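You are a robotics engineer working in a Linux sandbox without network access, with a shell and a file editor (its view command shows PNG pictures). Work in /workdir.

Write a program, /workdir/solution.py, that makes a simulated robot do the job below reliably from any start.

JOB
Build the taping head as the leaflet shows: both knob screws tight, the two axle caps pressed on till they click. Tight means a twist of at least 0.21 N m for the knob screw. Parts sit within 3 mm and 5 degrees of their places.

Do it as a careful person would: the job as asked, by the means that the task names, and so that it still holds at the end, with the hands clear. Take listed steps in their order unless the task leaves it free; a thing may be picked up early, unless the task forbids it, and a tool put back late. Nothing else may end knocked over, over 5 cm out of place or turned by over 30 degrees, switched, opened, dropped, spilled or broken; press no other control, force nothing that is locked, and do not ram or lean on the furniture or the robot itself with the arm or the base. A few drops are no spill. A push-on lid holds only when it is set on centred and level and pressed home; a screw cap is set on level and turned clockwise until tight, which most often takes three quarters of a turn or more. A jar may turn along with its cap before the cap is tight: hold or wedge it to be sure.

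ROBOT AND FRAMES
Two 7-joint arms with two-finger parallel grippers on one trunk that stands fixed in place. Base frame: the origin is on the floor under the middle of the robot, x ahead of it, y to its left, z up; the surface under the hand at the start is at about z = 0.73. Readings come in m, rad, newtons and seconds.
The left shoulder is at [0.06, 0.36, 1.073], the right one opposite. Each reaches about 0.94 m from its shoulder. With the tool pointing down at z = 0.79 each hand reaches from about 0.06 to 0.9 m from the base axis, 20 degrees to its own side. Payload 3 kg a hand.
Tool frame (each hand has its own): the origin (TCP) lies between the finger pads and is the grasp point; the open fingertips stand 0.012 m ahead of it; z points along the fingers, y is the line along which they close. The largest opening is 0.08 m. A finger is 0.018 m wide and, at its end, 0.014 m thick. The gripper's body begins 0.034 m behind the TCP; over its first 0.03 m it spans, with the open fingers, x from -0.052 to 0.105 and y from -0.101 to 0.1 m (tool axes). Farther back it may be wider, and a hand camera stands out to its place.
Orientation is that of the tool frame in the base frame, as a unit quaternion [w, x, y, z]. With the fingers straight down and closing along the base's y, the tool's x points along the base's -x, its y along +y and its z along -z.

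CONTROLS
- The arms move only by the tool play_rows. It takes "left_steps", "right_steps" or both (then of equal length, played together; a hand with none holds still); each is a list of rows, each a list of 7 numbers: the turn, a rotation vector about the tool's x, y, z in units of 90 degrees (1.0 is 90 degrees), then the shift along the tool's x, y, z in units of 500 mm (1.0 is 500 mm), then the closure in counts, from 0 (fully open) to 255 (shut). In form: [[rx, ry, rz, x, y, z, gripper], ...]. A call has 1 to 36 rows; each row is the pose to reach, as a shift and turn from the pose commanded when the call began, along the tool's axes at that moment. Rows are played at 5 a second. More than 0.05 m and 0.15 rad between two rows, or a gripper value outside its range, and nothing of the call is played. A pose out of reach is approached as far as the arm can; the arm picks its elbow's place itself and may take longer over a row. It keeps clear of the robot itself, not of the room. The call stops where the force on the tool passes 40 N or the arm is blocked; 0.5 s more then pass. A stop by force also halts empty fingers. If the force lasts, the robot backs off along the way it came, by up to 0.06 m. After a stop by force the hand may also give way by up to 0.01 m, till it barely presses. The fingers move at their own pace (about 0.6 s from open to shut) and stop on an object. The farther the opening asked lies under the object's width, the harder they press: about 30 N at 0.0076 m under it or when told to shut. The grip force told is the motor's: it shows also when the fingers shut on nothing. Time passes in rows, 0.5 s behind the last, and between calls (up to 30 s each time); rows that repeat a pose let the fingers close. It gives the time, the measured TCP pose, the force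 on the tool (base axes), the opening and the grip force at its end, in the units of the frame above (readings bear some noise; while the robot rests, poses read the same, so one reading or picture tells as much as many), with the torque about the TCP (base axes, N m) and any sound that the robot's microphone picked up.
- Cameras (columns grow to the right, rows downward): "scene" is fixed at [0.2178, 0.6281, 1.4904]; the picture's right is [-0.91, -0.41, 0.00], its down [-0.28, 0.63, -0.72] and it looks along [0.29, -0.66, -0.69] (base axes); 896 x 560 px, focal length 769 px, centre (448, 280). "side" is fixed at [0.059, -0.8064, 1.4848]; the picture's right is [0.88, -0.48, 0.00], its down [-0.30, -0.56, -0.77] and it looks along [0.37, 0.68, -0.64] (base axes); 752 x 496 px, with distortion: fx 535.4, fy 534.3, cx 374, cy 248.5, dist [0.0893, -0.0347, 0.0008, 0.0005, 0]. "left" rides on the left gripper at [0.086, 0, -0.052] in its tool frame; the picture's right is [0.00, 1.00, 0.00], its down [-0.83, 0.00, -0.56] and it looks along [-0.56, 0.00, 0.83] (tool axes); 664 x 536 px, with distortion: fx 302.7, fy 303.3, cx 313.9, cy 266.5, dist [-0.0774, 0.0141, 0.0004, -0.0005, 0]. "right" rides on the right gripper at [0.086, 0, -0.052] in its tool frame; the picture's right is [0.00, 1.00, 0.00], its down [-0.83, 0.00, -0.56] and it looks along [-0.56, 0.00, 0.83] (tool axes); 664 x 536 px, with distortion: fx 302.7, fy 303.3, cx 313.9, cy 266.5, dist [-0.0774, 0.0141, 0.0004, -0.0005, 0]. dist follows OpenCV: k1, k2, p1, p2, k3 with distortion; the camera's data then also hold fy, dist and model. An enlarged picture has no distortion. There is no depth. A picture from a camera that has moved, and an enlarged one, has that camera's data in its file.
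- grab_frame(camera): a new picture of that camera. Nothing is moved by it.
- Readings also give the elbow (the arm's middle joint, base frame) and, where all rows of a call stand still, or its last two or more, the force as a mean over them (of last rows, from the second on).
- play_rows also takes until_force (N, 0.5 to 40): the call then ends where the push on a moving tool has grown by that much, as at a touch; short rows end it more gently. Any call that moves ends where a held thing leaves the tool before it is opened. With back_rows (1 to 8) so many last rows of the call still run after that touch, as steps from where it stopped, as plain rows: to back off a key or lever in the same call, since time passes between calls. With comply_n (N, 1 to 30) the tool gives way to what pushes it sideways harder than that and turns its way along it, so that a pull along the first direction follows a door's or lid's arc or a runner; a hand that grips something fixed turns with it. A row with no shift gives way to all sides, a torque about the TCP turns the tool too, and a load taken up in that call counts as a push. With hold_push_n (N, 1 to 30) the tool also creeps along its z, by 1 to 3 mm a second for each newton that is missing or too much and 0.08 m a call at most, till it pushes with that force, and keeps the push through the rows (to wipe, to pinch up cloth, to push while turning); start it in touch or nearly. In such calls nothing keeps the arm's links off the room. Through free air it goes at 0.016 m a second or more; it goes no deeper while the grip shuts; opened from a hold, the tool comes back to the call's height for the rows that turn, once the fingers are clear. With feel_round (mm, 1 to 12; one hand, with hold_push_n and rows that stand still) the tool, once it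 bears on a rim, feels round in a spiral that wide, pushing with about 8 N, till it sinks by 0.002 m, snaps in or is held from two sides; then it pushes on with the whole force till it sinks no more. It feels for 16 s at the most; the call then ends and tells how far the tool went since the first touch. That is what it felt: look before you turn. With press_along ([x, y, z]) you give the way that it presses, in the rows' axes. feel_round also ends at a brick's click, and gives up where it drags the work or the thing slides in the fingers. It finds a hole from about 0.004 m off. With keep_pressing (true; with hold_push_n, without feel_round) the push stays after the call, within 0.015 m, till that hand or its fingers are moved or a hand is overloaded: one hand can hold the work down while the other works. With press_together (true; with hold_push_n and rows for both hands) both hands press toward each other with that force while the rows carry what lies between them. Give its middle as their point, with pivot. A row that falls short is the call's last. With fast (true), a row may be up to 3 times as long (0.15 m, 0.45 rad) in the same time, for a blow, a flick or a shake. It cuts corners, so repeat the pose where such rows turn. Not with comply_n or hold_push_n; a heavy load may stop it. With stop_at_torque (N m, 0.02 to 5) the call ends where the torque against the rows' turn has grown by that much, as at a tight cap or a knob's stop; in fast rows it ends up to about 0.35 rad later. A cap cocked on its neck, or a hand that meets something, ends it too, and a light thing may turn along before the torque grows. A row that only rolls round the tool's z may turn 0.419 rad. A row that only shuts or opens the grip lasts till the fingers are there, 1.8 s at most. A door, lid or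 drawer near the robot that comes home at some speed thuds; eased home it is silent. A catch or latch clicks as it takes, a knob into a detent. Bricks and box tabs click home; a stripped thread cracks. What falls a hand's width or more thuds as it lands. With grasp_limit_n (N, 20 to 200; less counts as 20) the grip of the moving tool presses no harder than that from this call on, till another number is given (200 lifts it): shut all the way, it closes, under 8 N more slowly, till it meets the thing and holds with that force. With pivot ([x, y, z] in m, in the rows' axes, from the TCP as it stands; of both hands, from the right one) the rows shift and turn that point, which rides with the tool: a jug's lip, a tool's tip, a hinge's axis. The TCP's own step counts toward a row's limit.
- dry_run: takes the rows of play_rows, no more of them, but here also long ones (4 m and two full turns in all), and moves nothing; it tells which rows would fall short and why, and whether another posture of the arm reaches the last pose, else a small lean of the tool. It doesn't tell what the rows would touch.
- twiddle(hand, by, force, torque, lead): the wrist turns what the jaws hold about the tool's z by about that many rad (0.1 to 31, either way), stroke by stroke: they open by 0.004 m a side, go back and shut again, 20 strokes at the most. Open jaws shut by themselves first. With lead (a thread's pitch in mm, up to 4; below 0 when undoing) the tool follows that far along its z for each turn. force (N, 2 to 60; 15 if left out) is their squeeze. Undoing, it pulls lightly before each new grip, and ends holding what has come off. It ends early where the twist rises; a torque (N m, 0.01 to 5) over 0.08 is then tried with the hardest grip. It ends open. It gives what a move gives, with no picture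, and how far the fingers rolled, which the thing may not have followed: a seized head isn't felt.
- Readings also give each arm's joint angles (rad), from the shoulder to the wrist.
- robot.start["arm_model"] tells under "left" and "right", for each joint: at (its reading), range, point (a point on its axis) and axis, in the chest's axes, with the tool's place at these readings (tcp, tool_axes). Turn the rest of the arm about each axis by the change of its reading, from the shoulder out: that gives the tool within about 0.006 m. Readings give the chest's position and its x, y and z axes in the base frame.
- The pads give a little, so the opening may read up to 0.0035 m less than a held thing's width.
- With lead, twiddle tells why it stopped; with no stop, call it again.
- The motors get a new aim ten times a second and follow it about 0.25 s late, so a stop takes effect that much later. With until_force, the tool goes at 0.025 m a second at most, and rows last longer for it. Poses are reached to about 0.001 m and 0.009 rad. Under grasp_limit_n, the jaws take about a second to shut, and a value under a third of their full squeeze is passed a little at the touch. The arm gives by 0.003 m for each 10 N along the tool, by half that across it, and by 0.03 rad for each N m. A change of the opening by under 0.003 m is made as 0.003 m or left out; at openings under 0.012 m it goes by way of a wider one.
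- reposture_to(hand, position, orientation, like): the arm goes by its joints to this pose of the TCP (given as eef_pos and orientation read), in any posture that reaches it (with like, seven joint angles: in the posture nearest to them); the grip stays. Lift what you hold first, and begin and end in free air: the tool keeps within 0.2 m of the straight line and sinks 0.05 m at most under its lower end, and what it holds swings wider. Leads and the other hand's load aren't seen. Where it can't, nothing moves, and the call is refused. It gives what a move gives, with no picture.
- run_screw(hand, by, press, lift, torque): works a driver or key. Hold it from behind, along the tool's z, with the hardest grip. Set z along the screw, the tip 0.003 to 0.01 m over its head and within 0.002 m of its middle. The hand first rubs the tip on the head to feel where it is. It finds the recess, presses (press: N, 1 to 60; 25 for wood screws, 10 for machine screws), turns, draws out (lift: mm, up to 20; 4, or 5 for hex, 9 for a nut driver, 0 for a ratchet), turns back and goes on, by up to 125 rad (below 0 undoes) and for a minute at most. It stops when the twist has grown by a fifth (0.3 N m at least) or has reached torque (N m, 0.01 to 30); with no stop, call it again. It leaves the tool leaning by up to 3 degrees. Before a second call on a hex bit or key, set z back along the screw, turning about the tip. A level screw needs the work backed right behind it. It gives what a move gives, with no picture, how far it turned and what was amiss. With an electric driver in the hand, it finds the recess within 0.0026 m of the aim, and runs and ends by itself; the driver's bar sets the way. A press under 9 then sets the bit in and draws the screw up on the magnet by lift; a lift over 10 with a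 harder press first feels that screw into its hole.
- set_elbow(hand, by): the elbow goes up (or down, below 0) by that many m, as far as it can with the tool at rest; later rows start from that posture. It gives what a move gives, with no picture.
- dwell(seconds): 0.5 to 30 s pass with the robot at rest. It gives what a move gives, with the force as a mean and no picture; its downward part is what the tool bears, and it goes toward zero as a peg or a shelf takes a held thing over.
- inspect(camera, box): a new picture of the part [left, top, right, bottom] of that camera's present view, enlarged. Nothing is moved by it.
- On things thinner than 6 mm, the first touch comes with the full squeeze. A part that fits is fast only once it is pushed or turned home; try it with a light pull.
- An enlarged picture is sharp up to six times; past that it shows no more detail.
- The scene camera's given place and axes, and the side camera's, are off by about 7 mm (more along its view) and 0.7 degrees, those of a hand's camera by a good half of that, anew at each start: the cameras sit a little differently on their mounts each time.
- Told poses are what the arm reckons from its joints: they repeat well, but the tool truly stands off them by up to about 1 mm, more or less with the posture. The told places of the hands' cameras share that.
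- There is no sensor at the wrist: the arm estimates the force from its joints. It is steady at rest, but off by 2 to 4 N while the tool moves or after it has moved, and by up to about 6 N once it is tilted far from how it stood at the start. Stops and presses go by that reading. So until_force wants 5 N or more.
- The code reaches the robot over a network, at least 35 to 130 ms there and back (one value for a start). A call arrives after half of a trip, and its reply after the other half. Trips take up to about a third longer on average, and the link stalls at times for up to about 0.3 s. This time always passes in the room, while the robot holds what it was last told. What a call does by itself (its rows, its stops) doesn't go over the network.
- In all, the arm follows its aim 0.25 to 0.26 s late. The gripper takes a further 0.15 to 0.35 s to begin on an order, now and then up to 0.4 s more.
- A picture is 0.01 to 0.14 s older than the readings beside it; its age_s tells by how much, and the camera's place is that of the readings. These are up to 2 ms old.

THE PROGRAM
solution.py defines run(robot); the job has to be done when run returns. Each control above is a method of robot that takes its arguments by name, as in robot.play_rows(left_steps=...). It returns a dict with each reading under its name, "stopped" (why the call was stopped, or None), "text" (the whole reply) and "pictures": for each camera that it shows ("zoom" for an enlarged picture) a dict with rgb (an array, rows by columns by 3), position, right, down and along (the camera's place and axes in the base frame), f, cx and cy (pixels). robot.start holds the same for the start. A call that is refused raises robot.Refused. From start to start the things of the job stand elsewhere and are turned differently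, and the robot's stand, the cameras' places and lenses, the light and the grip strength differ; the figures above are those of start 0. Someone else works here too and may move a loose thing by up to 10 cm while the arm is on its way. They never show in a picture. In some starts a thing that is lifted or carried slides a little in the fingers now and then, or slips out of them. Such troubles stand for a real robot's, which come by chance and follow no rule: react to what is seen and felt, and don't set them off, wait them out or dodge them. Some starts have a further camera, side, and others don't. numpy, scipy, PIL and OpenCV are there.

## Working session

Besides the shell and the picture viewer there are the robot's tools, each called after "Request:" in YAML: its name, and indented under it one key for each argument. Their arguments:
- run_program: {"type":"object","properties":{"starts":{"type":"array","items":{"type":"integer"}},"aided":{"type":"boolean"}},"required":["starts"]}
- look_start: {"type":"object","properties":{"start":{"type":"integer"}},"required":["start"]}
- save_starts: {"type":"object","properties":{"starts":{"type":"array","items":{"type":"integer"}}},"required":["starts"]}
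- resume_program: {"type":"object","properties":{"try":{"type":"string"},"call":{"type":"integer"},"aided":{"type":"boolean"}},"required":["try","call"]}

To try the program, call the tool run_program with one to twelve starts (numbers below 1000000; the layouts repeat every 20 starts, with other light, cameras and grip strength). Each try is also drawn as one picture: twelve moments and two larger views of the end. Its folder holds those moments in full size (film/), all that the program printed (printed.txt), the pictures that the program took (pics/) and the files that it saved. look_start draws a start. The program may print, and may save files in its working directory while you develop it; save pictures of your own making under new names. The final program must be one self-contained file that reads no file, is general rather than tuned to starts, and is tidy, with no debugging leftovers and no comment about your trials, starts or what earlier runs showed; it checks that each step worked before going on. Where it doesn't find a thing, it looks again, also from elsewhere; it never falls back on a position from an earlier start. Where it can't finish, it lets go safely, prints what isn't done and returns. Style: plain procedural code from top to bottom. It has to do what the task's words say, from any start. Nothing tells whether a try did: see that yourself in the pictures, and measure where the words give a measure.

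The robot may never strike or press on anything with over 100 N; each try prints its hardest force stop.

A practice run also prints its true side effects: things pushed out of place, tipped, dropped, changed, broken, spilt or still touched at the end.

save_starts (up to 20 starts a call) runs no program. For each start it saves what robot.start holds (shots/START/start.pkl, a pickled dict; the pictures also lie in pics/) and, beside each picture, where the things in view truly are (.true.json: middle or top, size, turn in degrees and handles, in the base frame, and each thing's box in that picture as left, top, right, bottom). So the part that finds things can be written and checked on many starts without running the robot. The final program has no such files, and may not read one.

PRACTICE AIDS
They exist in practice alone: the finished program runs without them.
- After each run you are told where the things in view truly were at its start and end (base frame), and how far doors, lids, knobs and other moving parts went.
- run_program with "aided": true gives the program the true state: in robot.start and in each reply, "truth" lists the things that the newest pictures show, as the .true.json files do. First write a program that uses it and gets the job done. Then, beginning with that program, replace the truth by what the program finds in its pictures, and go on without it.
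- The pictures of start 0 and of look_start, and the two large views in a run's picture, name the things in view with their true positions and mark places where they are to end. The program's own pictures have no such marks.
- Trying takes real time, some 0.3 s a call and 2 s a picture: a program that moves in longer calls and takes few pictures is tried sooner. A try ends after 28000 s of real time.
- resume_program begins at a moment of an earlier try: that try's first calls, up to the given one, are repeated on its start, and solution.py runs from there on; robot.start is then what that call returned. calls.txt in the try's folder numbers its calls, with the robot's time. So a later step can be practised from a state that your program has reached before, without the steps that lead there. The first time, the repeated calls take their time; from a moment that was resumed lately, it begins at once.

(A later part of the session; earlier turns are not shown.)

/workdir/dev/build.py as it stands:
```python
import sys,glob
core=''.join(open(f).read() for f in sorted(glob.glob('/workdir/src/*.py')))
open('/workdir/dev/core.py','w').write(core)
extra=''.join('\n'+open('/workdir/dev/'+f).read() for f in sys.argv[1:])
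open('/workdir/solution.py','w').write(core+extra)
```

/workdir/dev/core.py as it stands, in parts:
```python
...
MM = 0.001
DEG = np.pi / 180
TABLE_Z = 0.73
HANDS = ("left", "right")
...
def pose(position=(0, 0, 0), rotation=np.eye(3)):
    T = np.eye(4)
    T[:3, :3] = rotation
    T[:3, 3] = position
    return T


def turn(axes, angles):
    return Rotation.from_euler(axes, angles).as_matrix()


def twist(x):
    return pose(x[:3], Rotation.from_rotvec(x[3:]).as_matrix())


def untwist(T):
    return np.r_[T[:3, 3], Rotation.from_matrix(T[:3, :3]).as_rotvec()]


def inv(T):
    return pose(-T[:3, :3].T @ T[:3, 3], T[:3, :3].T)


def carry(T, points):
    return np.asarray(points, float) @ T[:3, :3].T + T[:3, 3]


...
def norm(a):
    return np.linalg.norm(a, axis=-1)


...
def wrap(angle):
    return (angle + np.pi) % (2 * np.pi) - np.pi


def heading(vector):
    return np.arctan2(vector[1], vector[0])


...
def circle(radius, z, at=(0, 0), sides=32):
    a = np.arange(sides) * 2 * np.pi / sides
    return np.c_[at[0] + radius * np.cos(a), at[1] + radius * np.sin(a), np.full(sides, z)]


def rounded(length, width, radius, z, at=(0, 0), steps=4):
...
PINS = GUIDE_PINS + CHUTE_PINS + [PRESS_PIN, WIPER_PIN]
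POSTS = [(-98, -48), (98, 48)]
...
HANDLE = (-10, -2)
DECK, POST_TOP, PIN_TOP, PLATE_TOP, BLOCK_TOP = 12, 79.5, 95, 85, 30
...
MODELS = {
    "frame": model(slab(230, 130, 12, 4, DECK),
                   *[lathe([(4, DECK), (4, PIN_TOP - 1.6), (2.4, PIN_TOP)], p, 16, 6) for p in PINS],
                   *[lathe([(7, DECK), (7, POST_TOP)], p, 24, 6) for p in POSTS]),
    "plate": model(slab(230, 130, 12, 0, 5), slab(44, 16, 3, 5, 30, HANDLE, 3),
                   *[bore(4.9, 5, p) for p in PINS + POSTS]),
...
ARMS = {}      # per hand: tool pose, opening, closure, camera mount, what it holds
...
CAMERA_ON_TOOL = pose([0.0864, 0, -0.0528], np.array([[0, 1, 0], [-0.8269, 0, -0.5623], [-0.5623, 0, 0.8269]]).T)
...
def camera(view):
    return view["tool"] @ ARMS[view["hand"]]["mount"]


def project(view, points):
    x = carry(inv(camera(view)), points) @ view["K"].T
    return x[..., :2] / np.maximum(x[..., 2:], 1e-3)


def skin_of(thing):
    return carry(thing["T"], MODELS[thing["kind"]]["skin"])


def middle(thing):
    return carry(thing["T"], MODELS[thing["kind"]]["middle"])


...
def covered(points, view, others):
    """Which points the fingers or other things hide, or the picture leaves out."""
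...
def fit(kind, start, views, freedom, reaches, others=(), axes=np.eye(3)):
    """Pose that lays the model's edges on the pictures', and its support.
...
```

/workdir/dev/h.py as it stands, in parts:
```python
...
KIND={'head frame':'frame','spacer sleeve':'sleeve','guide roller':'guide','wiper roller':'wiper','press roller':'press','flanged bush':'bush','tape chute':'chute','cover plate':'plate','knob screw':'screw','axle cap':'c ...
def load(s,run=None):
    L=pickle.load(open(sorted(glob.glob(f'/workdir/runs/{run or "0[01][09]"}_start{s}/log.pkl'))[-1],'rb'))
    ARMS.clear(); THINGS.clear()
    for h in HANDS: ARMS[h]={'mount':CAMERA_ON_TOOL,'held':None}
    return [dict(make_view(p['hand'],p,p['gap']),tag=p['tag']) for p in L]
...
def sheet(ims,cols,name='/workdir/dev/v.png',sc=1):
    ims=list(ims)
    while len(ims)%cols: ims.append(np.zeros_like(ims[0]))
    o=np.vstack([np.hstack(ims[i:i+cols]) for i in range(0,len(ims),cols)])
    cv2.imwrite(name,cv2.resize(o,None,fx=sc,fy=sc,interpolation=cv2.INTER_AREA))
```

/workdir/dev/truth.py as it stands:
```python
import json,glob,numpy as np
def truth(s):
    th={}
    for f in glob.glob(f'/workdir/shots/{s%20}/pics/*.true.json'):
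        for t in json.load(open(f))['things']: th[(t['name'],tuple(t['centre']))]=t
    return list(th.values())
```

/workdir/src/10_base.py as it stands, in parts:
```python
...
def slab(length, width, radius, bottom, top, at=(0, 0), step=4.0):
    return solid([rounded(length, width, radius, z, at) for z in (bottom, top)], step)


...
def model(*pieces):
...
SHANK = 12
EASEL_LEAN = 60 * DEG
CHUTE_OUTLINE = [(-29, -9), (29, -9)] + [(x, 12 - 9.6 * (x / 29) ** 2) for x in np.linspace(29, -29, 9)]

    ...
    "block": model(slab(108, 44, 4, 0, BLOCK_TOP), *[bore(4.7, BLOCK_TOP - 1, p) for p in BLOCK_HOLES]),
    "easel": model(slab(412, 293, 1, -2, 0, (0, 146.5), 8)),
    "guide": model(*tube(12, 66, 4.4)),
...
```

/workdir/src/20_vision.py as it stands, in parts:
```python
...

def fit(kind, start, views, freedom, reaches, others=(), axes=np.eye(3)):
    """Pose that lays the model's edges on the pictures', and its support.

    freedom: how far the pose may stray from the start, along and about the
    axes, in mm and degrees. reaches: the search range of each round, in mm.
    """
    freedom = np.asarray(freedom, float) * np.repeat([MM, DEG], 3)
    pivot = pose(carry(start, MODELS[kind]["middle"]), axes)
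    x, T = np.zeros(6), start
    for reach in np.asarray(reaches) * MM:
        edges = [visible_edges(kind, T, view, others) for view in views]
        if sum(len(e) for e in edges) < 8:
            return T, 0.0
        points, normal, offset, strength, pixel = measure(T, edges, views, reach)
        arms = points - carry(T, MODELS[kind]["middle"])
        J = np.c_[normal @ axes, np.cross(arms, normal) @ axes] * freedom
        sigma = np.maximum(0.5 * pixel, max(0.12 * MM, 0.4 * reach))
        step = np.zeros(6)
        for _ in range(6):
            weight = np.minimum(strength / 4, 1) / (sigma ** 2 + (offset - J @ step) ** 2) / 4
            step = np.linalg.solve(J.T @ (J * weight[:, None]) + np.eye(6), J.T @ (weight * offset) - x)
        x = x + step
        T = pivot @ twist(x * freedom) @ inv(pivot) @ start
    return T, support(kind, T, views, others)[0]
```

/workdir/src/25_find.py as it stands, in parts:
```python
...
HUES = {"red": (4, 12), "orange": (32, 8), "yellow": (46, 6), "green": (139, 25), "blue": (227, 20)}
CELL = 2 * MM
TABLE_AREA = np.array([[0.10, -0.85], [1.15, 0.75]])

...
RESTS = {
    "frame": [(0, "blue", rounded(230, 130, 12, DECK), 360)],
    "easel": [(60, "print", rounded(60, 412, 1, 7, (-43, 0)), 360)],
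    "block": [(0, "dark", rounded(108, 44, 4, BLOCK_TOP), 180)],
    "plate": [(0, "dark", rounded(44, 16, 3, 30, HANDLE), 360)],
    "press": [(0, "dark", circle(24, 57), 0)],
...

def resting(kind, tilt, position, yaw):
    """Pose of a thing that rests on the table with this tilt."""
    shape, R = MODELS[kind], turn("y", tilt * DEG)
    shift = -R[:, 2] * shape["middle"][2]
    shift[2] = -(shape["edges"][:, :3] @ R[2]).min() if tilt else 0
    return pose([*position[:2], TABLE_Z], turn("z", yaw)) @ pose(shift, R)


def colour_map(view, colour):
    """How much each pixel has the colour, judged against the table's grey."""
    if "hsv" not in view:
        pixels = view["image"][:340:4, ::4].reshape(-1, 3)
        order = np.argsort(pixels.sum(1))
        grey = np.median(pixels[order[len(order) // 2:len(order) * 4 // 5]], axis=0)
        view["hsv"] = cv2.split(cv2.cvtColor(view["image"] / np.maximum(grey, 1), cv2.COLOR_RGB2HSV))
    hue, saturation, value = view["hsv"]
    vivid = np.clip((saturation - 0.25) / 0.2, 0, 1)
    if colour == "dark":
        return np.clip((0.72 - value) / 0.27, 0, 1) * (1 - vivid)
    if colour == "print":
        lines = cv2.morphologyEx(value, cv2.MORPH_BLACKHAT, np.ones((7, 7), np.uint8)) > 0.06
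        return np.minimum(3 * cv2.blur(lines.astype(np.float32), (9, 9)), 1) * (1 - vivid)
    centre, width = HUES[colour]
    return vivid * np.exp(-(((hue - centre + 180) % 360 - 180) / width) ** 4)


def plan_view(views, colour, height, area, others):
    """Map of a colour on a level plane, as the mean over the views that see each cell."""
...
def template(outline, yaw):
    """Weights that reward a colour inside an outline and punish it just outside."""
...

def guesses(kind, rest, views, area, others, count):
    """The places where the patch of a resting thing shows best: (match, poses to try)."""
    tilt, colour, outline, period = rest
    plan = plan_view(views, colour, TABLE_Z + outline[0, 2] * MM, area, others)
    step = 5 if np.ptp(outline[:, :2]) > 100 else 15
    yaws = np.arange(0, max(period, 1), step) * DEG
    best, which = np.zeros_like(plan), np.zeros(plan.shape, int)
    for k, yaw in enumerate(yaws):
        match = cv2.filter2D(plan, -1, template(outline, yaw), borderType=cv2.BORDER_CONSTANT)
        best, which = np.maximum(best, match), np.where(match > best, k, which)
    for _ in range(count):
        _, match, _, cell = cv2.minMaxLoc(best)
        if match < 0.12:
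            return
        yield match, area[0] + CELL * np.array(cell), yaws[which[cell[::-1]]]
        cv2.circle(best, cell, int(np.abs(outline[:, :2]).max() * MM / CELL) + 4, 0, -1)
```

```bash
cd /workdir; python - <<'E'
import re
p='src/25_find.py'; s=open(p).read()
s=s.replace("np.clip((0.72 - value) / 0.27, 0, 1) * (1 - vivid)","np.clip(1.2 - value, 0, 1) * (1 - 0.5 * vivid)")
s+='''

def best_views(views, point, count=4):
    """The views that show a point from nearest by."""
    seeing = [v for v in views if not covered(point[None], v, [])[0]]
    return sorted(seeing, key=lambda v: norm(camera(v)[:3, 3] - point))[:count]


def overlap(a, b):
    """Whether two things would stand in one another."""
    for first, second in ((a, b), (b, a)):
        points = carry(inv(second["T"]), skin_of(first))
        for planes in MODELS[second["kind"]]["planes"]:
            if ((points @ planes[:, :3].T - planes[:, 3]).max(1) < -2.5 * MM).any():
                return True
    return False


def find(kind, views, others, count=1, area=TABLE_AREA):
    """Up to so many things of a kind that rest on the table, the best first."""
    found = []
    for rest in RESTS[kind]:
        tilt, _, _, period = rest
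        for match, position, yaw in guesses(kind, rest, views, area, others, count + 3):
            for extra in (0, 180) if period == 360 else (0,):
                start = resting(kind, tilt, position, yaw + extra * DEG)
                thing = {"kind": kind, "T": start}
                near = best_views(views, middle(thing))
                if near:
                    thing["T"], share = fit(kind, start, near, (8, 8, 1, 0.1, 0.1, 15), (6, 4, 2, 1), others)
                    found.append((share, match, thing))
    chosen = []
    for share, match, thing in sorted(found, key=lambda f: -f[0] - 0.5 * f[1]):
        thing["note"] = share, match
        if not any(overlap(thing, other) for other in chosen + others):
            chosen.append(thing)
    return chosen


def calibrate(hand, frame, views):
    """Finds how the camera sits on the hand from several views of the frame. Gives the misfit."""
    arm = ARMS[hand]
    marks = np.array([(*p, z) for p in PINS + POSTS for z in (DECK, PIN_TOP)]) * MM
    for reaches in ((6, 4, 2, 1), (1, 0.6, 0.4)):
        fits = [fit("frame", frame["T"], [view], (10, 10, 10, 3, 3, 3), reaches) for view in views]
        seen = [(view, project(view, carry(T, marks))) for view, (T, share) in zip(views, fits) if share > 0.45]
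        if len(seen) < 3:
            return np.inf
        start = frame["T"]

        def misfit(x):
            arm["mount"], frame["T"] = CAMERA_ON_TOOL @ twist(x[:6]), start @ twist(x[6:])
            points = carry(frame["T"], marks)
            errors = [(project(view, points) - uv) * norm(points - camera(view)[:3, 3])[:, None] / view["K"][0, 0]
                      for view, uv in seen]
            level = [frame["T"][2, 3] - TABLE_Z, *(0.3 * frame["T"][:2, 2])]
            return np.r_[np.ravel(errors), 2 * np.array(level), 0.15 * x[:3], 0.06 * x[3:6]] / MM

        errors = misfit(least_squares(misfit, np.zeros(12), x_scale=MM).x)
    return np.sqrt(np.mean(errors[:-9] ** 2)) * MM
'''
open(p,'w').write(s)
E
python dev/build.py e5.py; cat > dev/t3.py <<'E'
from h import *
for s in sys.argv[1].split(','):
    s=int(s); A=load(s); V=[v for v in A if v['tag']=='survey']; t0=time.time()
    F=find('frame',V,[]); fr=F[0]; tr=[t for t in truth(s) if t['name']=='head frame'][0]
    e=lambda T:(np.r_[(T[:3,3]-[*tr['centre'][:2],0.73])*1000,wrap(heading(T[:3,0])-tr['yaw']*DEG)/DEG])
    print(s,[np.round(f['note'],2) for f in F[:2]],e(fr['T']),f'{time.time()-t0:.1f}s')
    for h in HANDS:
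        t0=time.time(); m=calibrate(h,fr,[v for v in A if v['hand']==h and v['tag']=='cal'])
        print('   ',h,f'{m*1000:.2f}',e(fr['T']),untwist(inv(CAMERA_ON_TOOL)@ARMS[h]['mount'])*1000,f'{time.time()-t0:.1f}s')
    pickle.dump(({h:ARMS[h]['mount'] for h in HANDS},fr),open(f'/workdir/dev/cal_{s}.pkl','wb'))
E
cd dev; python t3.py 21,22,23,24,25,26,27,28,29,30,31,32
```

```text
21 [array([0.38, 0.8 ]), array([0.28, 0.52])] [-0.341 -0.486 -0.939 -1.805] 2.1s
    left 0.12 [ 0.367 -0.927  0.391 -0.09 ] [ 0.453  2.68  -0.577 -3.885 -4.244  5.144] 0.3s
    right 0.11 [-0.147 -0.7    0.255 -0.241] [ 1.831 -1.132  5.137 12.553 -7.188  5.491] 0.3s
22 [array([0.63, 0.88]), array([0.23, 0.48])] [-2.747 -3.645  0.807  0.189] 2.1s
    left 0.12 [-0.423 -1.573  0.457  0.252] [ 0.916  2.95   5.372  7.182 -1.402 -3.955] 0.3s
    right 0.11 [-0.064 -0.524  0.375  0.362] [ 4.057  1.398  0.508 -0.459 -3.066  4.326] 0.3s
23 [array([0.66, 0.84]), array([0.23, 0.25])] [-2.186  1.826 -1.318  0.056] 2.4s
    left 0.19 [ 1.447 -0.841  0.596 -0.02 ] [-0.741  1.988 -1.033 -5.842 -5.234 -0.336] 0.3s
    right 0.14 [ 0.092 -0.478  0.353 -0.3  ] [ 0.421  1.339  1.497 -2.079 -4.762  2.766] 0.3s
24 [array([0.52, 0.79]), array([0.33, 0.51])] [-9.964 -3.404  1.716  0.024] 2.0s
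    left inf [-9.964 -3.404  1.716  0.024] [0. 0. 0. 0. 0. 0.] 0.2s
    right inf [-9.964 -3.404  1.716  0.024] [0. 0. 0. 0. 0. 0.] 0.2s
25 [array([0.52, 0.84]), array([0.17, 0.25])] [ 3.717  0.316 -0.826 -0.051] 2.4s
    left 0.15 [ 0.218 -0.172  0.558  0.525] [ 0.483 -0.774  1.178 12.749  3.041 -5.478] 0.3s
    right 0.13 [-0.477  0.011  0.166  0.186] [ 0.374 -3.556 -3.836 -2.092 -4.294 -5.816] 0.3s
26 [array([0.52, 0.86]), array([0.27, 0.44])] [-0.093  5.838  1.953  0.166] 2.1s
    left 0.12 [-0.461 -0.689  0.143 -0.008] [ -1.121   1.947 -10.091  -2.406  -5.899   4.977] 0.3s
    right 0.10 [-0.077  0.498  0.17  -0.081] [-2.468 -1.174  4.403 -0.116 -5.006 -0.531] 0.3s
27 [array([0.53, 0.84]), array([0.27, 0.51])] [1.103 2.245 5.744 0.188] 2.1s
    left 0.18 [ 0.255  0.555  0.63  -0.039] [ 1.394  1.017  1.917  3.457 -3.837  1.432] 0.3s
    right 0.10 [-0.73   0.652 -0.069 -0.41 ] [-1.466 -0.913  3.834 10.659 -3.803  9.169] 0.3s
28 [array([0.43, 0.84]), array([0.24, 0.34])] [-7.351 -1.992  2.263 -1.478] 2.0s
    left 0.19 [ 0.499 -0.023  0.718 -0.461] [-0.281 -0.89   6.313 -1.244 -1.539 -7.706] 0.3s
    right 0.11 [-0.269 -0.629  0.333 -0.588] [-0.687  4.703  6.304 -4.572  5.968  4.218] 0.3s
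29 [array([0.52, 0.82]), array([0.31, 0.39])] [-1.503 -3.432 -0.788  0.274] 2.0s
    left 0.11 [-0.282  0.23   0.313  0.299] [ 4.417  0.802 -1.97  -2.482 -0.959 -1.65 ] 0.3s
    right 0.16 [ 0.69  -0.03   0.382  0.239] [ 0.738 -0.534 -6.538  4.949 -5.796 -0.919] 0.3s
30 [array([0.55, 0.84]), array([0.27, 0.5 ])] [-0.54   2.34   6.117  0.174] 2.0s
    left 0.18 [ 0.226 -0.76   0.72   0.128] [-1.493 -4.394  2.844  6.518  0.633  3.577] 0.3s
    right 0.14 [-0.033  0.245  0.133 -0.055] [ 0.1   -2.159  4.755 -0.362 -7.705  7.006] 0.3s
31 [array([0.7 , 0.84]), array([0.28, 0.5 ])] [ 5.219  0.194 -3.564  0.48 ] 2.1s
    left 0.12 [0.594 0.02  0.416 0.177] [-0.84  -2.348 -4.493 -1.532  0.782  7.521] 0.3s
    right 0.14 [0.574 0.593 0.233 0.229] [-0.49  -2.246 -5.923  3.182  1.014  5.625] 0.3s
32 [array([0.63, 0.84]), array([0.19, 0.23])] [-0.487 -1.233  2.054  0.469] 2.3s
    left 0.15 [-0.335 -0.412  0.326  0.806] [-3.979  0.231  1.164  3.861 13.14  -1.948] 0.3s
    right 0.11 [-1.182 -0.141  0.098  0.558] [ 0.119 -1.379  2.687 -2.825  3.53  -1.596] 0.3s
```

```bash
cd /workdir/dev; cat > t4.py <<'E'
from h import *
for s in range(21,33):
    A=load(s); V=[v for v in A if v['tag']=='survey']
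    fr=find('frame',V,[])[0]
    for h in HANDS:
        C=[v for v in A if v['hand']==h and v['tag']=='cal']
        o=[]
        for reaches in ((6,4,2,1),(12,8,6,4,3,2,1)):
            o.append(np.array([fit('frame',fr['T'],[v],(10,10,10,3,3,3),reaches)[1] for v in C]))
        # own guess per view
        r=[]
        for v in C:
            m,p,y=next(guesses('frame',RESTS['frame'][0],[v],fr['T'][:2,3]+np.array([[-.16,-.16],[.16,.16]]),[],1))
            r.append([fit('frame',resting('frame',0,p,y+e),[v],(10,10,10,3,3,3),(6,4,3,2,1))[1] for e in (0,np.pi)])
        r=np.array(r)
        print(s,h,np.round(o[0],2),np.round(o[1],2),np.round(r.max(1),2),np.round(r.min(1),2))
E
python t4.py
```

```text
21 left [0.92 0.94 0.89 0.92 0.91] [0.93 0.94 0.89 0.92 0.91] [0.93 0.94 0.89 0.92 0.92] [0.44 0.31 0.44 0.48 0.4 ]
21 right [0.91 0.9  0.87 0.92 0.89] [0.91 0.9  0.87 0.91 0.89] [0.91 0.91 0.87 0.92 0.89] [0.39 0.4  0.37 0.44 0.4 ]
22 left [0.92 0.94 0.93 0.92 0.91] [0.91 0.94 0.93 0.92 0.91] [0.92 0.94 0.93 0.92 0.91] [0.46 0.33 0.43 0.4  0.41]
22 right [0.86 0.88 0.89 0.89 0.9 ] [0.87 0.88 0.89 0.89 0.9 ] [0.87 0.88 0.89 0.89 0.9 ] [0.41 0.4  0.45 0.4  0.38]
23 left [0.93 0.92 0.9  0.92 0.93] [0.93 0.93 0.9  0.92 0.93] [0.93 0.92 0.9  0.92 0.93] [0.45 0.46 0.39 0.45 0.38]
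23 right [0.89 0.89 0.9  0.91 0.93] [0.89 0.89 0.89 0.91 0.93] [0.89 0.89 0.9  0.91 0.93] [0.41 0.43 0.45 0.41 0.41]
24 left [0.44 0.89 0.42 0.27 0.26] [0.9  0.89 0.9  0.92 0.94] [0.9  0.89 0.9  0.92 0.95] [0.47 0.42 0.41 0.5  0.48]
24 right [0.91 0.92 0.38 0.17 0.22] [0.9  0.93 0.87 0.91 0.93] [0.9  0.93 0.87 0.92 0.93] [0.37 0.42 0.39 0.42 0.43]
25 left [0.93 0.89 0.92 0.91 0.93] [0.93 0.89 0.92 0.92 0.93] [0.93 0.89 0.91 0.92 0.93] [0.49 0.4  0.4  0.51 0.41]
25 right [0.86 0.88 0.86 0.4  0.83] [0.87 0.88 0.86 0.9  0.86] [0.86 0.88 0.86 0.9  0.86] [0.37 0.38 0.38 0.46 0.45]
26 left [0.91 0.89 0.92 0.44 0.9 ] [0.91 0.89 0.92 0.92 0.9 ] [0.91 0.89 0.92 0.92 0.89] [0.48 0.35 0.37 0.46 0.38]
26 right [0.9  0.89 0.89 0.41 0.91] [0.9  0.89 0.88 0.9  0.91] [0.9  0.89 0.88 0.9  0.91] [0.45 0.41 0.45 0.37 0.47]
27 left [0.93 0.93 0.94 0.91 0.92] [0.93 0.93 0.93 0.91 0.92] [0.93 0.25 0.93 0.92 0.92] [0.39 0.2  0.38 0.37 0.47]
27 right [0.91 0.95 0.92 0.91 0.92] [0.91 0.95 0.92 0.92 0.91] [0.91 0.95 0.92 0.92 0.91] [0.45 0.37 0.4  0.44 0.37]
28 left [0.92 0.95 0.56 0.43 0.86] [0.92 0.94 0.91 0.91 0.85] [0.92 0.94 0.91 0.91 0.85] [0.42 0.37 0.39 0.39 0.41]
28 right [0.59 0.91 0.57 0.2  0.22] [0.89 0.91 0.89 0.89 0.92] [0.89 0.91 0.89 0.89 0.92] [0.34 0.41 0.43 0.38 0.45]
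29 left [0.91 0.92 0.91 0.91 0.91] [0.91 0.92 0.91 0.92 0.91] [0.91 0.92 0.91 0.92 0.91] [0.43 0.41 0.42 0.39 0.35]
29 right [0.86 0.36 0.9  0.88 0.85] [0.86 0.86 0.9  0.88 0.85] [0.85 0.86 0.9  0.88 0.85] [0.38 0.43 0.45 0.41 0.39]
30 left [0.92 0.94 0.9  0.9  0.88] [0.92 0.94 0.92 0.89 0.88] [0.92 0.94 0.92 0.9  0.87] [0.41 0.38 0.38 0.4  0.4 ]
30 right [0.82 0.86 0.81 0.84 0.87] [0.81 0.86 0.8  0.83 0.87] [0.81 0.86 0.8  0.84 0.87] [0.34 0.36 0.36 0.37 0.41]
31 left [0.91 0.86 0.9  0.66 0.74] [0.91 0.86 0.9  0.9  0.91] [0.91 0.86 0.9  0.9  0.91] [0.46 0.3  0.47 0.51 0.4 ]
31 right [0.88 0.87 0.88 0.34 0.36] [0.89 0.87 0.89 0.9  0.89] [0.88 0.87 0.89 0.9  0.89] [0.36 0.41 0.35 0.42 0.38]
32 left [0.93 0.91 0.89 0.93 0.92] [0.93 0.9  0.89 0.93 0.93] [0.93 0.91 0.89 0.93 0.92] [0.47 0.35 0.36 0.49 0.36]
32 right [0.85 0.86 0.85 0.87 0.86] [0.85 0.87 0.85 0.87 0.86] [0.85 0.86 0.85 0.87 0.87] [0.31 0.4  0.44 0.35 0.4 ]
```

```bash
cd /workdir; python - <<'E'
p='src/20_vision.py'; s=open(p).read()
s=s.replace("def fit(kind, start, views, freedom, reaches, others=(), axes=np.eye(3)):","def fit(kind, start, views, freedom, reach, others=(), axes=np.eye(3)):")
s=s.replace("reaches: the search range of each round, in mm.","reach: how far off the edges are first sought, in mm.")
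s=s.replace("for reach in np.asarray(reaches) * MM:","for reach in np.geomspace(reach, 0.5, int(2.5 * np.log(reach / 0.5)) + 2) * MM:")
open(p,'w').write(s)
p='src/25_find.py'; s=open(p).read()
s=s.replace("(8, 8, 1, 0.1, 0.1, 15), (6, 4, 2, 1), others)","(8, 8, 1, 0.1, 0.1, 15), 5, others)")
a=s.index("def calibrate")
s=s[:a]+'''def calibrate(hand, frame, views):
    """Finds how the camera sits on the hand from several views of the frame. Gives the misfit."""
    marks = np.array([(*p, z) for p in PINS + POSTS for z in (DECK, PIN_TOP)]) * MM
    fits = max(([fit("frame", frame["T"] @ pose(rotation=turn("z", flip)), [view], (10, 10, 10, 3, 3, 3), 12)
                 for view in views] for flip in (0, np.pi)), key=lambda found: sum(share for _, share in found))
    seen = [(view, project(view, carry(T, marks))) for view, (T, share) in zip(views, fits) if share > 0.65]
    if len(seen) < 4:
        return np.inf
    start = max(fits, key=lambda found: found[1])[0]

    def misfit(x):
        ARMS[hand]["mount"], frame["T"] = CAMERA_ON_TOOL @ twist(x[:6]), start @ twist(x[6:])
        points = carry(frame["T"], marks)
        errors = [(project(view, points) - uv) * norm(points - camera(view)[:3, 3])[:, None] / view["K"][0, 0]
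                  for view, uv in seen]
        level = [2 * (frame["T"][2, 3] - TABLE_Z), *(0.6 * frame["T"][:2, 2])]
        return np.r_[np.ravel(errors), level, 0.15 * x[:3], 0.06 * x[3:6]] / MM

    errors = misfit(least_squares(misfit, np.zeros(12), x_scale=MM).x)
    return np.sqrt(np.mean(errors[:-9] ** 2)) * MM
'''
open(p,'w').write(s)
E
python dev/build.py e5.py; cd dev; python t3.py 21,22,23,24,25,26,27,28,29,30,31,32 | awk '{print substr($0,1,110)}' | sed -n '10,12p;22,24p'
cat > t5.py <<'E'
from h import *
COUNT={'easel':1,'block':1,'plate':1,'press':1,'wiper':1,'chute':1,'sleeve':2,'guide':3,'bush':2,'screw':2,'cap':2}
ims=[]
for s in sys.argv[1].split(','):
    s=int(s); V=[v for v in load(s) if v['tag']=='survey']; mounts,fr=pickle.load(open(f'cal_{s}.pkl','rb'))
    for h in HANDS: ARMS[h]['mount']=mounts[h]
    th=[fr]; t0=time.time(); out=[]
    for k,n in COUNT.items():
        if k=='easel': continue
        F=find(k,V,th,n); tr=[t for t in truth(s) if KIND[t['name']]==k]; o=[]
        for i,f in enumerate(F[:n+1]):
            d=min([norm(middle(f)[:2]-t['centre'][:2]) for t in tr] or [0])
            o.append(('|' if i==n else '')+f"{f['note'][0]:.2f}/{f['note'][1]:.2f}"+('*%.0f'%(d*1000) if d<0.015 else ('!!' if i<n else '')))
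        out.append(k+' '+' '.join(o)); th+=F[:n]
    print(s,'; '.join(out),f'({time.time()-t0:.0f}s)')
    pickle.dump(th,open(f'things_{s}.pkl','wb'))
E
python t5.py 21,22,23,24,25,26,27,28,29,30,31,32
```

```text
24 [array([0.52, 0.79]), array([0.32, 0.51])] [-10.031  -3.501   1.949   0.02 ] 2.5s
    left 0.13 [-0.225 -1.126  0.265 -0.283] [ 0.103 -1.654  4.578 -3.831  1.306  5.247] 0.7s
    right 0.15 [-1.592 -1.793  0.181  0.21 ] [ 3.734  4.206  3.827 -6.902 -2.842 -6.255] 0.7s
28 [array([0.38, 0.84]), array([0.25, 0.34])] [-6.216 -2.14   2.355 -2.208] 2.3s
    left 0.19 [ 0.5   -0.023  0.719 -0.461] [-0.283 -0.883  6.316 -1.222 -1.533 -7.704] 0.8s
    right 0.11 [-0.268 -0.63   0.334 -0.589] [-0.68   4.715  6.31  -4.527  5.94   4.221] 0.8s
21 block 0.24/0.45*0 |0.11/0.39*0; plate 0.75/0.52*1; press 0.14/0.28!!; wiper 0.92/0.57*1 |0.28/0.50; chute 0.90/0.55*1; sleeve 0.77/0.46*1 0.77/0.45*0 |0.42/0.34; guide 0.85/0.42*1 0.85/0.40*1 0.80/0.38*2 |0.06/0.34; bush 0.72/0.86*1 0.63/0.87*1 |0.33/0.28; screw 0.66/0.69*1 0.38/0.70!! |0.36/0.32; cap 0.80/0.72*1 0.60/0.76*1 (12s)
22 block 0.99/0.21*0 |0.27/0.19*0; plate 0.89/0.55*1 |0.28/0.36; press 0.90/0.28*1 |0.34/0.21; wiper 0.90/0.66*1 |0.22/0.50; chute 0.78/0.64*1; sleeve 0.83/0.43*0 0.81/0.47*2 |0.39/0.27; guide 0.86/0.44*1 0.82/0.42*0 0.78/0.43*1 |0.31/0.30; bush 0.78/0.89*1 0.75/0.85*1 |0.22/0.21; screw 0.79/0.67*1 0.38/0.72!! |0.34/0.41; cap 0.81/0.75*1 0.73/0.84*1 (11s)
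23 block 0.20/0.30*0 |0.14/0.27*0; plate 0.79/0.45*0 |0.14/0.28; press 0.24/0.21!! |0.18/0.20; wiper 0.93/0.69*1 |0.38/0.53; chute 0.91/0.62*2 |0.40/0.25; sleeve 0.79/0.48*2 0.77/0.47*2 |0.47/0.33; guide 0.86/0.37*1 0.84/0.37*1 0.52/0.35!! |0.41/0.35; bush 0.85/0.78*2 0.67/0.80*1; screw 0.80/0.69*1 0.42/0.62!! |0.37/0.48; cap 0.82/0.62*2 0.70/0.75*1 |0.48/0.16 (11s)
24 block 0.10/0.32*0 |0.10/0.29*0; plate 0.60/0.55*3; press 0.93/0.30*1 |0.17/0.20; wiper 0.79/0.68*1 |0.35/0.49; chute 0.73/0.60*2; sleeve 0.85/0.49*1 0.73/0.41*2 |0.40/0.36; guide 0.87/0.44*2 0.77/0.47*1 0.60/0.38*1 |0.41/0.38; bush 0.75/0.76*2 0.64/0.80*1 |0.51/0.23; screw 0.42/0.72!! 0.38/0.69!! |0.47/0.41; cap 0.67/0.74*1 0.47/0.73*3 (11s)
25 block 0.48/0.28*0 |0.15/0.31*0; plate 0.79/0.43*1 |0.12/0.32; press 0.90/0.36*0 |0.18/0.21; wiper 0.92/0.64*0 |0.25/0.41; chute 0.92/0.60*1 |0.46/0.60*3; sleeve 0.76/0.51*1 0.77/0.48*0 |0.34/0.29; guide 0.85/0.41*0 0.84/0.39*1 0.81/0.36*1 |0.44/0.36; bush 0.82/0.81*0 0.69/0.84*1 |0.27/0.27; screw 0.38/0.71!! 0.35/0.72!! |0.44/0.43; cap 0.78/0.75*1 0.77/0.70*0 (11s)
26 block 0.38/0.17*0 |0.37/0.18*0; plate 0.87/0.56*1 |0.15/0.26; press 0.93/0.32*0; wiper 0.91/0.66*1 |0.33/0.52; chute 0.88/0.63*1 |0.15/0.16; sleeve 0.78/0.50*1 0.82/0.37*1 |0.30/0.34; guide 0.86/0.46*0 0.86/0.45*0 0.82/0.50*1 |0.30/0.37; bush 0.86/0.82*1 0.75/0.78*1 |0.43/0.20; screw 0.46/0.74!! 0.35/0.69!! |0.32/0.44; cap 0.82/0.74*1 0.80/0.77*1 (11s)
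27 block 0.29/0.36*0 |0.26/0.41*0; plate 0.69/0.57*2; press 0.82/0.37*1 |0.15/0.27; wiper 0.95/0.66*1 |0.31/0.54; chute 0.91/0.62*0; sleeve 0.89/0.52*0 0.78/0.52*1 |0.32/0.30; guide 0.90/0.47*1 0.77/0.48*1 0.75/0.42*1 |0.28/0.35; bush 0.80/0.85*0 0.67/0.85*1 |0.25/0.28; screw 0.43/0.70!! 0.38/0.69!! |0.34/0.31; cap 0.67/0.75*0 0.62/0.71*1 (12s)
28 block 0.28/0.23*0 |0.25/0.27*0; plate 0.37/0.67!! |0.37/0.32; press 0.85/0.39*1 |0.25/0.18; wiper 0.91/0.67*0 |0.33/0.49; chute 0.95/0.65*1; sleeve 0.82/0.49*1 0.81/0.46*1 |0.44/0.36; guide 0.91/0.40*1 0.82/0.43*1 0.81/0.44*1 |0.47/0.35; bush 0.78/0.86*1 0.75/0.83*1 |0.38/0.19; screw 0.80/0.79*1 0.44/0.60!! |0.31/0.71; cap 0.82/0.77*1 0.80/0.76*1 |0.32/0.12 (12s)
29 block 0.19/0.37*0 |0.13/0.33*0; plate 0.30/0.57!! |0.09/0.34; press 0.16/0.20!! |0.07/0.23; wiper 0.86/0.63*1 |0.21/0.60; chute 0.93/0.77*0 |0.33/0.12; sleeve 0.79/0.47*0 0.74/0.54*1 |0.13/0.29; guide 0.86/0.42*0 0.80/0.39*1 0.70/0.41*0 |0.46/0.31; bush 0.86/0.85*1 0.67/0.86*1 |0.59/0.24; screw 0.39/0.71!! 0.36/0.73!! |0.41/0.34; cap 0.81/0.76*1 0.80/0.76*1 (12s)
30 block 0.29/0.31*0 |0.27/0.36*0; plate 0.71/0.56*1; press 0.90/0.27*1 |0.12/0.26; wiper 0.92/0.76*1 |0.33/0.44; chute 0.87/0.58*0 |0.30/0.12; sleeve 0.77/0.49*1 0.74/0.47*1 |0.23/0.29; guide 0.80/0.38*1 0.77/0.39*1 0.71/0.41*1 |0.23/0.34; bush 0.79/0.89*0 0.60/0.86*1 |0.29/0.21; screw 0.67/0.70*0 0.62/0.74*1 |0.42/0.58; cap 0.62/0.75*1 0.57/0.75*1 (11s)
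31 block 0.33/0.33*0 |0.13/0.30*0; plate 0.87/0.56*1 |0.13/0.32; press 0.13/0.22!!; wiper 0.94/0.64*1 |0.30/0.40; chute 0.88/0.63*0 |0.27/0.15; sleeve 0.82/0.43*0 0.74/0.45*0 |0.28/0.33; guide 0.85/0.39*0 0.80/0.38*1 0.29/0.35!!; bush 0.85/0.84*0 0.73/0.86*0 |0.43/0.27; screw 0.83/0.73*1 0.42/0.81!! |0.39/0.38; cap 0.82/0.74*1 0.78/0.73*1 (11s)
32 block 0.16/0.32*0 |0.15/0.27*0; plate 0.82/0.36*1; press 0.75/0.37*1 |0.24/0.23; wiper 0.65/0.64*0 |0.27/0.44; chute 0.74/0.55*1 |0.40/0.25; sleeve 0.63/0.49*0 0.63/0.48*0 |0.30/0.30; guide 0.74/0.37*1 0.72/0.35*1 0.66/0.40*1 |0.39/0.28; bush 0.82/0.82*1 0.58/0.77*1 |0.38/0.23; screw 0.66/0.73*1 0.33/0.69!! |0.40/0.36; cap 0.62/0.70*0 0.57/0.66*1 (12s)
```

```bash
cd /workdir; python - <<'E'
p='src/25_find.py'; s=open(p).read()
a=s.index("TABLE_AREA ="); b=s.index("def resting")
s=s[:a]+'''TABLE_AREA = np.array([[0.14, -0.80], [1.10, 0.70]])

# The ways each kind can rest: its tilt, the colour and outline of the patch that
# marks it from above, and in how many ways it may be turned for one such patch.
RESTS = {
    "frame": [(0, "blue", rounded(230, 130, 12, DECK), 2)],
    "easel": [(60, "print", rounded(60, 412, 1, 7, (-43, 0)), 2)],
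    "block": [(0, "black", rounded(108, 44, 4, BLOCK_TOP), 1)],
    "plate": [(0, "black", rounded(44, 16, 3, 30, HANDLE), 2)],
    "press": [(0, "black", circle(24, 57), 1)],
    "wiper": [(0, "red", circle(17, 66), 1)],
    "chute": [(0, "green", rounded(58, 18, 4, 66), 2)],
    "sleeve": [(0, "dark", circle(7.5, 67), 1)],
    "guide": [(0, "dark", circle(4.5, 65), 1)],
    "bush": [(0, "orange", circle(15, 5), 1), (180, "orange", circle(15, 18), 1)],
    "screw": [(65.5, "red", circle(13, 16, (9, 0)), 8)],
    "cap": [(0, "yellow", circle(9, 12), 1)],
}


'''+s[b:]
s=s.replace('''    if colour == "dark":
        return np.clip(1.2 - value, 0, 1) * (1 - 0.5 * vivid)
''','''    if colour == "black":
        return np.clip((0.72 - value) / 0.27, 0, 1) * (1 - vivid)
    if colour == "dark":
        return np.clip(1.2 - value, 0, 1) * (1 - 0.5 * vivid)
''')
a=s.index("def guesses"); b=s.index("def best_views")
s=s[:a]+'''def guesses(kind, rest, views, area, others, count):
    """The places where the patch of a resting thing shows best: its match, and poses to try."""
    tilt, colour, outline, ways = rest
    centre = outline.mean(0)
    radii = norm(outline - centre)
    plan = plan_view(views, colour, TABLE_Z + centre[2] * MM, area, others)
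    yaws = np.arange(0, np.pi, min(15 * DEG, 12 / radii.max())) if np.ptp(radii) > 0.1 else [0.0]
    best, which = np.zeros_like(plan), np.zeros(plan.shape, int)
    for k, yaw in enumerate(yaws):
        match = cv2.filter2D(plan, -1, template(outline - centre, yaw), borderType=cv2.BORDER_CONSTANT)
        best, which = np.maximum(best, match), np.where(match > best, k, which)
    for _ in range(count):
        _, match, _, cell = cv2.minMaxLoc(best)
        if match < (0.35 if colour in HUES else 0.2):
            return
        turns = yaws[which[cell[::-1]]] + np.arange(ways) * 2 * np.pi / ways
        yield match, [resting(kind, tilt, area[0] + CELL * np.array(cell) - (turn("z", a) @ centre)[:2] * MM, a)
                      for a in turns]
        cv2.circle(best, cell, int(radii.max() * MM / CELL) + 4, 0, -1)


'''+s[b:]
a=s.index("def find("); b=s.index("def calibrate")
s=s[:a]+'''def find(kind, views, others, count=1, area=TABLE_AREA, least=0.5):
    """Up to so many things of a kind that rest on the table, the clearest first."""
    places = [g for rest in RESTS[kind] for g in guesses(kind, rest, views, area, others, count + 8)]
    found = []
    for match, starts in sorted(places, key=lambda place: -place[0]):
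        near = best_views(views, carry(starts[0], MODELS[kind]["middle"]))
        T, share = max((fit(kind, start, near, (8, 8, 1, 0.1, 0.1, 20), 5, others) for start in starts),
                       key=lambda result: result[1])
        thing = {"kind": kind, "T": T, "share": share, "note": (share, match)}
        if share > least and not any(overlap(thing, other) for other in others):
            rivals = [other for other in found if overlap(thing, other)]
            if all(share > other["share"] for other in rivals):
                found = [other for other in found if not any(other is r for r in rivals)] + [thing]
    return sorted(found, key=lambda thing: -thing["share"])


'''+s[b:]
open(p,'w').write(s)
E
python dev/build.py e5.py; cd dev; sed -i 's/F=find(k,V,th,n)/F=find(k,V,th,n,least=0.3)/' t5.py; python t5.py 21,22,23,24,25,26,27,28,29,30,31,32
```

```text
21 block 0.76/0.51*0 |0.46/0.27*0; plate 0.74/0.67*0; press 0.88/0.54*1 |0.40/0.28; wiper 0.91/0.59*1; chute 0.89/0.53*1; sleeve 0.77/0.46*1 0.76/0.44*0 |0.46/0.25; guide 0.85/0.40*1 0.85/0.42*1 0.80/0.38*2 |0.43/0.28; bush 0.73/0.86*1 0.65/0.88*1; screw 0.73/0.67*1 0.67/0.64*1; cap 0.79/0.72*1 0.59/0.76*1 (11s)
22 block 0.99/0.48*0 |0.33/0.22*0; plate 0.89/0.70*1 |0.31/0.33; press 0.91/0.50*1 |0.36/0.24; wiper 0.89/0.66*1; chute 0.77/0.60*1; sleeve 0.83/0.43*0 0.82/0.47*2 |0.41/0.26; guide 0.85/0.44*1 0.83/0.42*0 0.77/0.43*1 |0.35/0.27; bush 0.78/0.89*1 0.75/0.85*1; screw 0.72/0.66*1 0.65/0.68*1 |0.30/0.36; cap 0.81/0.75*1 0.73/0.84*1 (12s)
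23 block 0.83/0.43*0 |0.37/0.21*0; plate 0.79/0.55*0; press 0.92/0.59*1; wiper 0.93/0.69*1 |0.35/0.53; chute 0.91/0.62*2; sleeve 0.80/0.48*2 0.79/0.47*2 |0.48/0.28; guide 0.88/0.37*1 0.84/0.37*1 0.80/0.33*2 |0.52/0.39; bush 0.87/0.79*2 0.66/0.80*1; screw 0.80/0.63*1 0.78/0.54*3 |0.48/0.36; cap 0.81/0.62*2 0.70/0.75*1 (12s)
24 block 0.51/0.58*0 |0.38/0.22*0; plate 0.60/0.71*3; press 0.93/0.56*1 |0.42/0.24; wiper 0.79/0.68*1 |0.33/0.49; chute 0.74/0.57*2; sleeve 0.85/0.49*1 0.73/0.41*2 |0.42/0.26; guide 0.88/0.44*2 0.76/0.47*1 0.61/0.38*1 |0.47/0.33; bush 0.75/0.78*2 0.62/0.80*1; screw 0.60/0.66*2 0.59/0.68*3 |0.41/0.37; cap 0.67/0.74*1 0.46/0.73*3 (12s)
25 block 0.96/0.59*0; plate 0.79/0.57*1 |0.33/0.40; press 0.90/0.63*0 |0.39/0.26; wiper 0.91/0.64*0; chute 0.93/0.57*1; sleeve 0.78/0.48*0 0.76/0.51*1 |0.49/0.29; guide 0.86/0.41*0 0.84/0.39*1 0.82/0.36*0 |0.43/0.36; bush 0.82/0.81*0 0.69/0.84*1; screw 0.75/0.65*1 0.70/0.68*1 |0.43/0.38; cap 0.78/0.75*1 0.77/0.72*0 (12s)
26 block 0.84/0.40*0 |0.43/0.24*0; plate 0.87/0.77*1 |0.31/0.44; press 0.92/0.67*0 |0.36/0.25; wiper 0.93/0.66*1 |0.39/0.41; chute 0.88/0.59*1; sleeve 0.83/0.37*1 0.78/0.50*1 |0.42/0.35; guide 0.86/0.46*0 0.85/0.45*0 0.81/0.50*1 |0.42/0.38; bush 0.86/0.82*1 0.75/0.78*1; screw 0.71/0.62*1 0.69/0.68*1 |0.36/0.35; cap 0.82/0.74*1 0.81/0.78*1 (12s)
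27 block 0.59/0.51*0 |0.31/0.30*0; plate 0.69/0.74*2; press 0.82/0.64*1 |0.38/0.27; wiper 0.94/0.67*1 |0.33/0.52; chute 0.91/0.56*0; sleeve 0.90/0.52*0 0.79/0.52*1 |0.43/0.32; guide 0.88/0.47*1 0.77/0.49*1 0.75/0.42*1; bush 0.80/0.85*0 0.67/0.85*1; screw 0.64/0.64*1 0.64/0.63*1; cap 0.67/0.75*0 0.62/0.71*1 (11s)
28 block 0.97/0.44*0 |0.49/0.30*0; plate 0.95/0.89*1; press 0.84/0.76*1 |0.31/0.26; wiper 0.90/0.67*0 |0.33/0.50; chute 0.95/0.57*1; sleeve 0.82/0.49*1 0.81/0.46*1 |0.54/0.32; guide 0.93/0.40*1 0.81/0.43*1 0.80/0.44*1 |0.47/0.33; bush 0.77/0.86*1 0.75/0.84*1; screw 0.80/0.75*1 0.76/0.67*1 |0.42/0.53; cap 0.83/0.77*1 0.82/0.76*1 (11s)
29 block 0.99/0.59*0 |0.49/0.29*0; plate 0.80/0.72*1; press 0.94/0.68*0 |0.43/0.24; wiper 0.85/0.63*1; chute 0.93/0.71*0; sleeve 0.78/0.47*0 0.74/0.54*1 |0.43/0.28; guide 0.86/0.42*0 0.80/0.39*0 0.70/0.41*0 |0.44/0.31; bush 0.86/0.85*1 0.68/0.86*1; screw 0.80/0.67*1 0.76/0.70*1; cap 0.82/0.76*1 0.79/0.76*1 (11s)
30 block 0.81/0.56*0 |0.55/0.30*0; plate 0.71/0.68*1; press 0.91/0.54*1 |0.35/0.33; wiper 0.92/0.76*1 |0.37/0.35; chute 0.88/0.56*0; sleeve 0.77/0.49*1 0.73/0.47*1; guide 0.81/0.38*1 0.77/0.39*1 0.72/0.41*1 |0.32/0.51; bush 0.80/0.89*0 0.60/0.86*1; screw 0.67/0.64*0 0.63/0.71*1 |0.42/0.43; cap 0.61/0.75*1 0.55/0.75*1 (12s)
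31 block 0.98/0.56*0 |0.48/0.31*0; plate 0.87/0.73*1 |0.34/0.38; press 0.91/0.72*1 |0.48/0.36; wiper 0.94/0.64*1; chute 0.88/0.58*0; sleeve 0.82/0.43*0 0.75/0.45*0 |0.32/0.27; guide 0.83/0.39*0 0.80/0.38*1 0.78/0.40*1 |0.43/0.32; bush 0.85/0.84*0 0.72/0.86*0; screw 0.81/0.69*1 0.78/0.75*1; cap 0.84/0.74*1 0.78/0.72*1 (11s)
32 block 0.83/0.51*0 |0.33/0.26*0; plate 0.81/0.49*1; press 0.77/0.61*1 |0.43/0.28; wiper 0.61/0.64*0; chute 0.73/0.52*1; sleeve 0.64/0.48*0 0.64/0.49*0 |0.40/0.24; guide 0.76/0.37*1 0.73/0.35*1 0.68/0.41*1 |0.44/0.28; bush 0.81/0.82*1 0.58/0.77*1; screw 0.64/0.67*0 0.63/0.67*1 |0.33/0.39; cap 0.63/0.70*0 0.58/0.66*1 (12s)
```

```bash
cd /workdir; python - <<'E'
p='src/10_base.py'; s=open(p).read()
s=s.replace('model(slab(412, 293, 1, -2, 0, (0, 146.5), 8))','model(slab(293, 412, 1, -2, 0, step=8))').replace("EASEL_LEAN = 60 * DEG\n","")
open(p,'w').write(s)
p='src/25_find.py'; s=open(p).read()
s=s.replace('(60, "print", rounded(60, 412, 1, 7, (-43, 0)), 2)','(-60, "print", rounded(60, 412, 1, 7, (-48, 0)), 2)')
open(p,'w').write(s)
E
python dev/build.py e5.py; cd dev; cat > t6.py <<'E'
from h import *
ims=[]
for s in sys.argv[1].split(','):
    s=int(s); V=[v for v in load(s) if v['tag']=='survey']; mounts,fr=pickle.load(open(f'cal_{s}.pkl','rb'))
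    for h in HANDS: ARMS[h]['mount']=mounts[h]
    th=pickle.load(open(f'things_{s}.pkl','rb'))
    pl=plan_view(V,'print',0.737,TABLE_AREA,[]); im=cv2.cvtColor((pl*255).astype(np.uint8),cv2.COLOR_GRAY2BGR)
    o=[]
    for m,starts in guesses('easel',RESTS['easel'][0],V,TABLE_AREA,[],2):
        for T in starts:
            T2,sh=fit('easel',T,V,(15,15,5,0.5,0.5,5),12,th); o.append(f"{m:.2f} {T[:2,3]} {heading(T[:3,0])/DEG:.0f} -> {T2[:3,3]} {heading(T2[:3,0])/DEG:.0f} {sh:.2f}")
    print(s,' | '.join(o[:2])); ims.append(im)
sheet(ims,6,sc=0.65)
E
python t6.py 21,22,23,24,25,26,27,28,29,30,31,32
```

```text
21 0.41 [1.107 0.458] 0 -> [1.105 0.436 0.861] -0 0.47 | 0.41 [1.013 0.458] 180 -> [1.013 0.446 0.862] -177 0.36
22 0.48 [1.049 0.406] 0 -> [1.053 0.404 0.858] 0 0.55 | 0.48 [0.955 0.406] 180 -> [0.957 0.414 0.863] -180 0.54
23 0.36 [ 0.929 -0.106] 0 -> [ 0.94  -0.119  0.863] 0 0.79 | 0.36 [ 0.835 -0.106] 180 -> [ 0.832 -0.12   0.861] 179 0.35
24 0.33 [ 0.778 -0.036] 10 -> [ 0.79  -0.046  0.863] 10 0.67 | 0.33 [ 0.686 -0.052] -170 -> [ 0.688 -0.052  0.855] -170 0.26
25 0.32 [ 0.744 -0.045] 169 -> [ 0.744 -0.048  0.857] 167 0.26 | 0.32 [ 0.836 -0.063] -11 -> [ 0.845 -0.077  0.862] -10 0.78
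26 0.48 [1.043 0.45 ] 0 -> [1.043 0.454 0.851] -0 0.51 | 0.48 [0.949 0.45 ] 180 -> [0.945 0.45  0.856] -179 0.46
27 0.42 [1.095 0.472] 0 -> [1.092 0.482 0.857] 0 0.52 | 0.42 [1.001 0.472] 180 -> [1.009 0.467 0.856] -179 0.46
28 0.50 [1.051 0.354] 0 -> [1.055 0.353 0.857] 0 0.53 | 0.50 [0.957 0.354] 180 -> [0.956 0.349 0.862] -178 0.24
29 0.29 [ 0.787 -0.061] 3 -> [ 0.797 -0.056  0.863] 2 0.79 | 0.29 [ 0.693 -0.067] -177 -> [ 0.691 -0.07   0.852] -176 0.25
30 0.50 [1.099 0.354] 0 -> [1.091 0.354 0.86 ] 0 0.50 | 0.50 [1.005 0.354] 180 -> [1.007 0.353 0.859] -180 0.37
31 0.28 [ 0.679 -0.121] 178 -> [ 0.683 -0.124  0.845] 178 0.25 | 0.28 [ 0.773 -0.123] -2 -> [ 0.779 -0.124  0.864] -2 0.57
32 0.30 [ 0.816 -0.126] 10 -> [ 0.831 -0.136  0.861] 12 0.71 | 0.30 [ 0.724 -0.142] -170 -> [ 0.722 -0.151  0.861] -170 0.28
```

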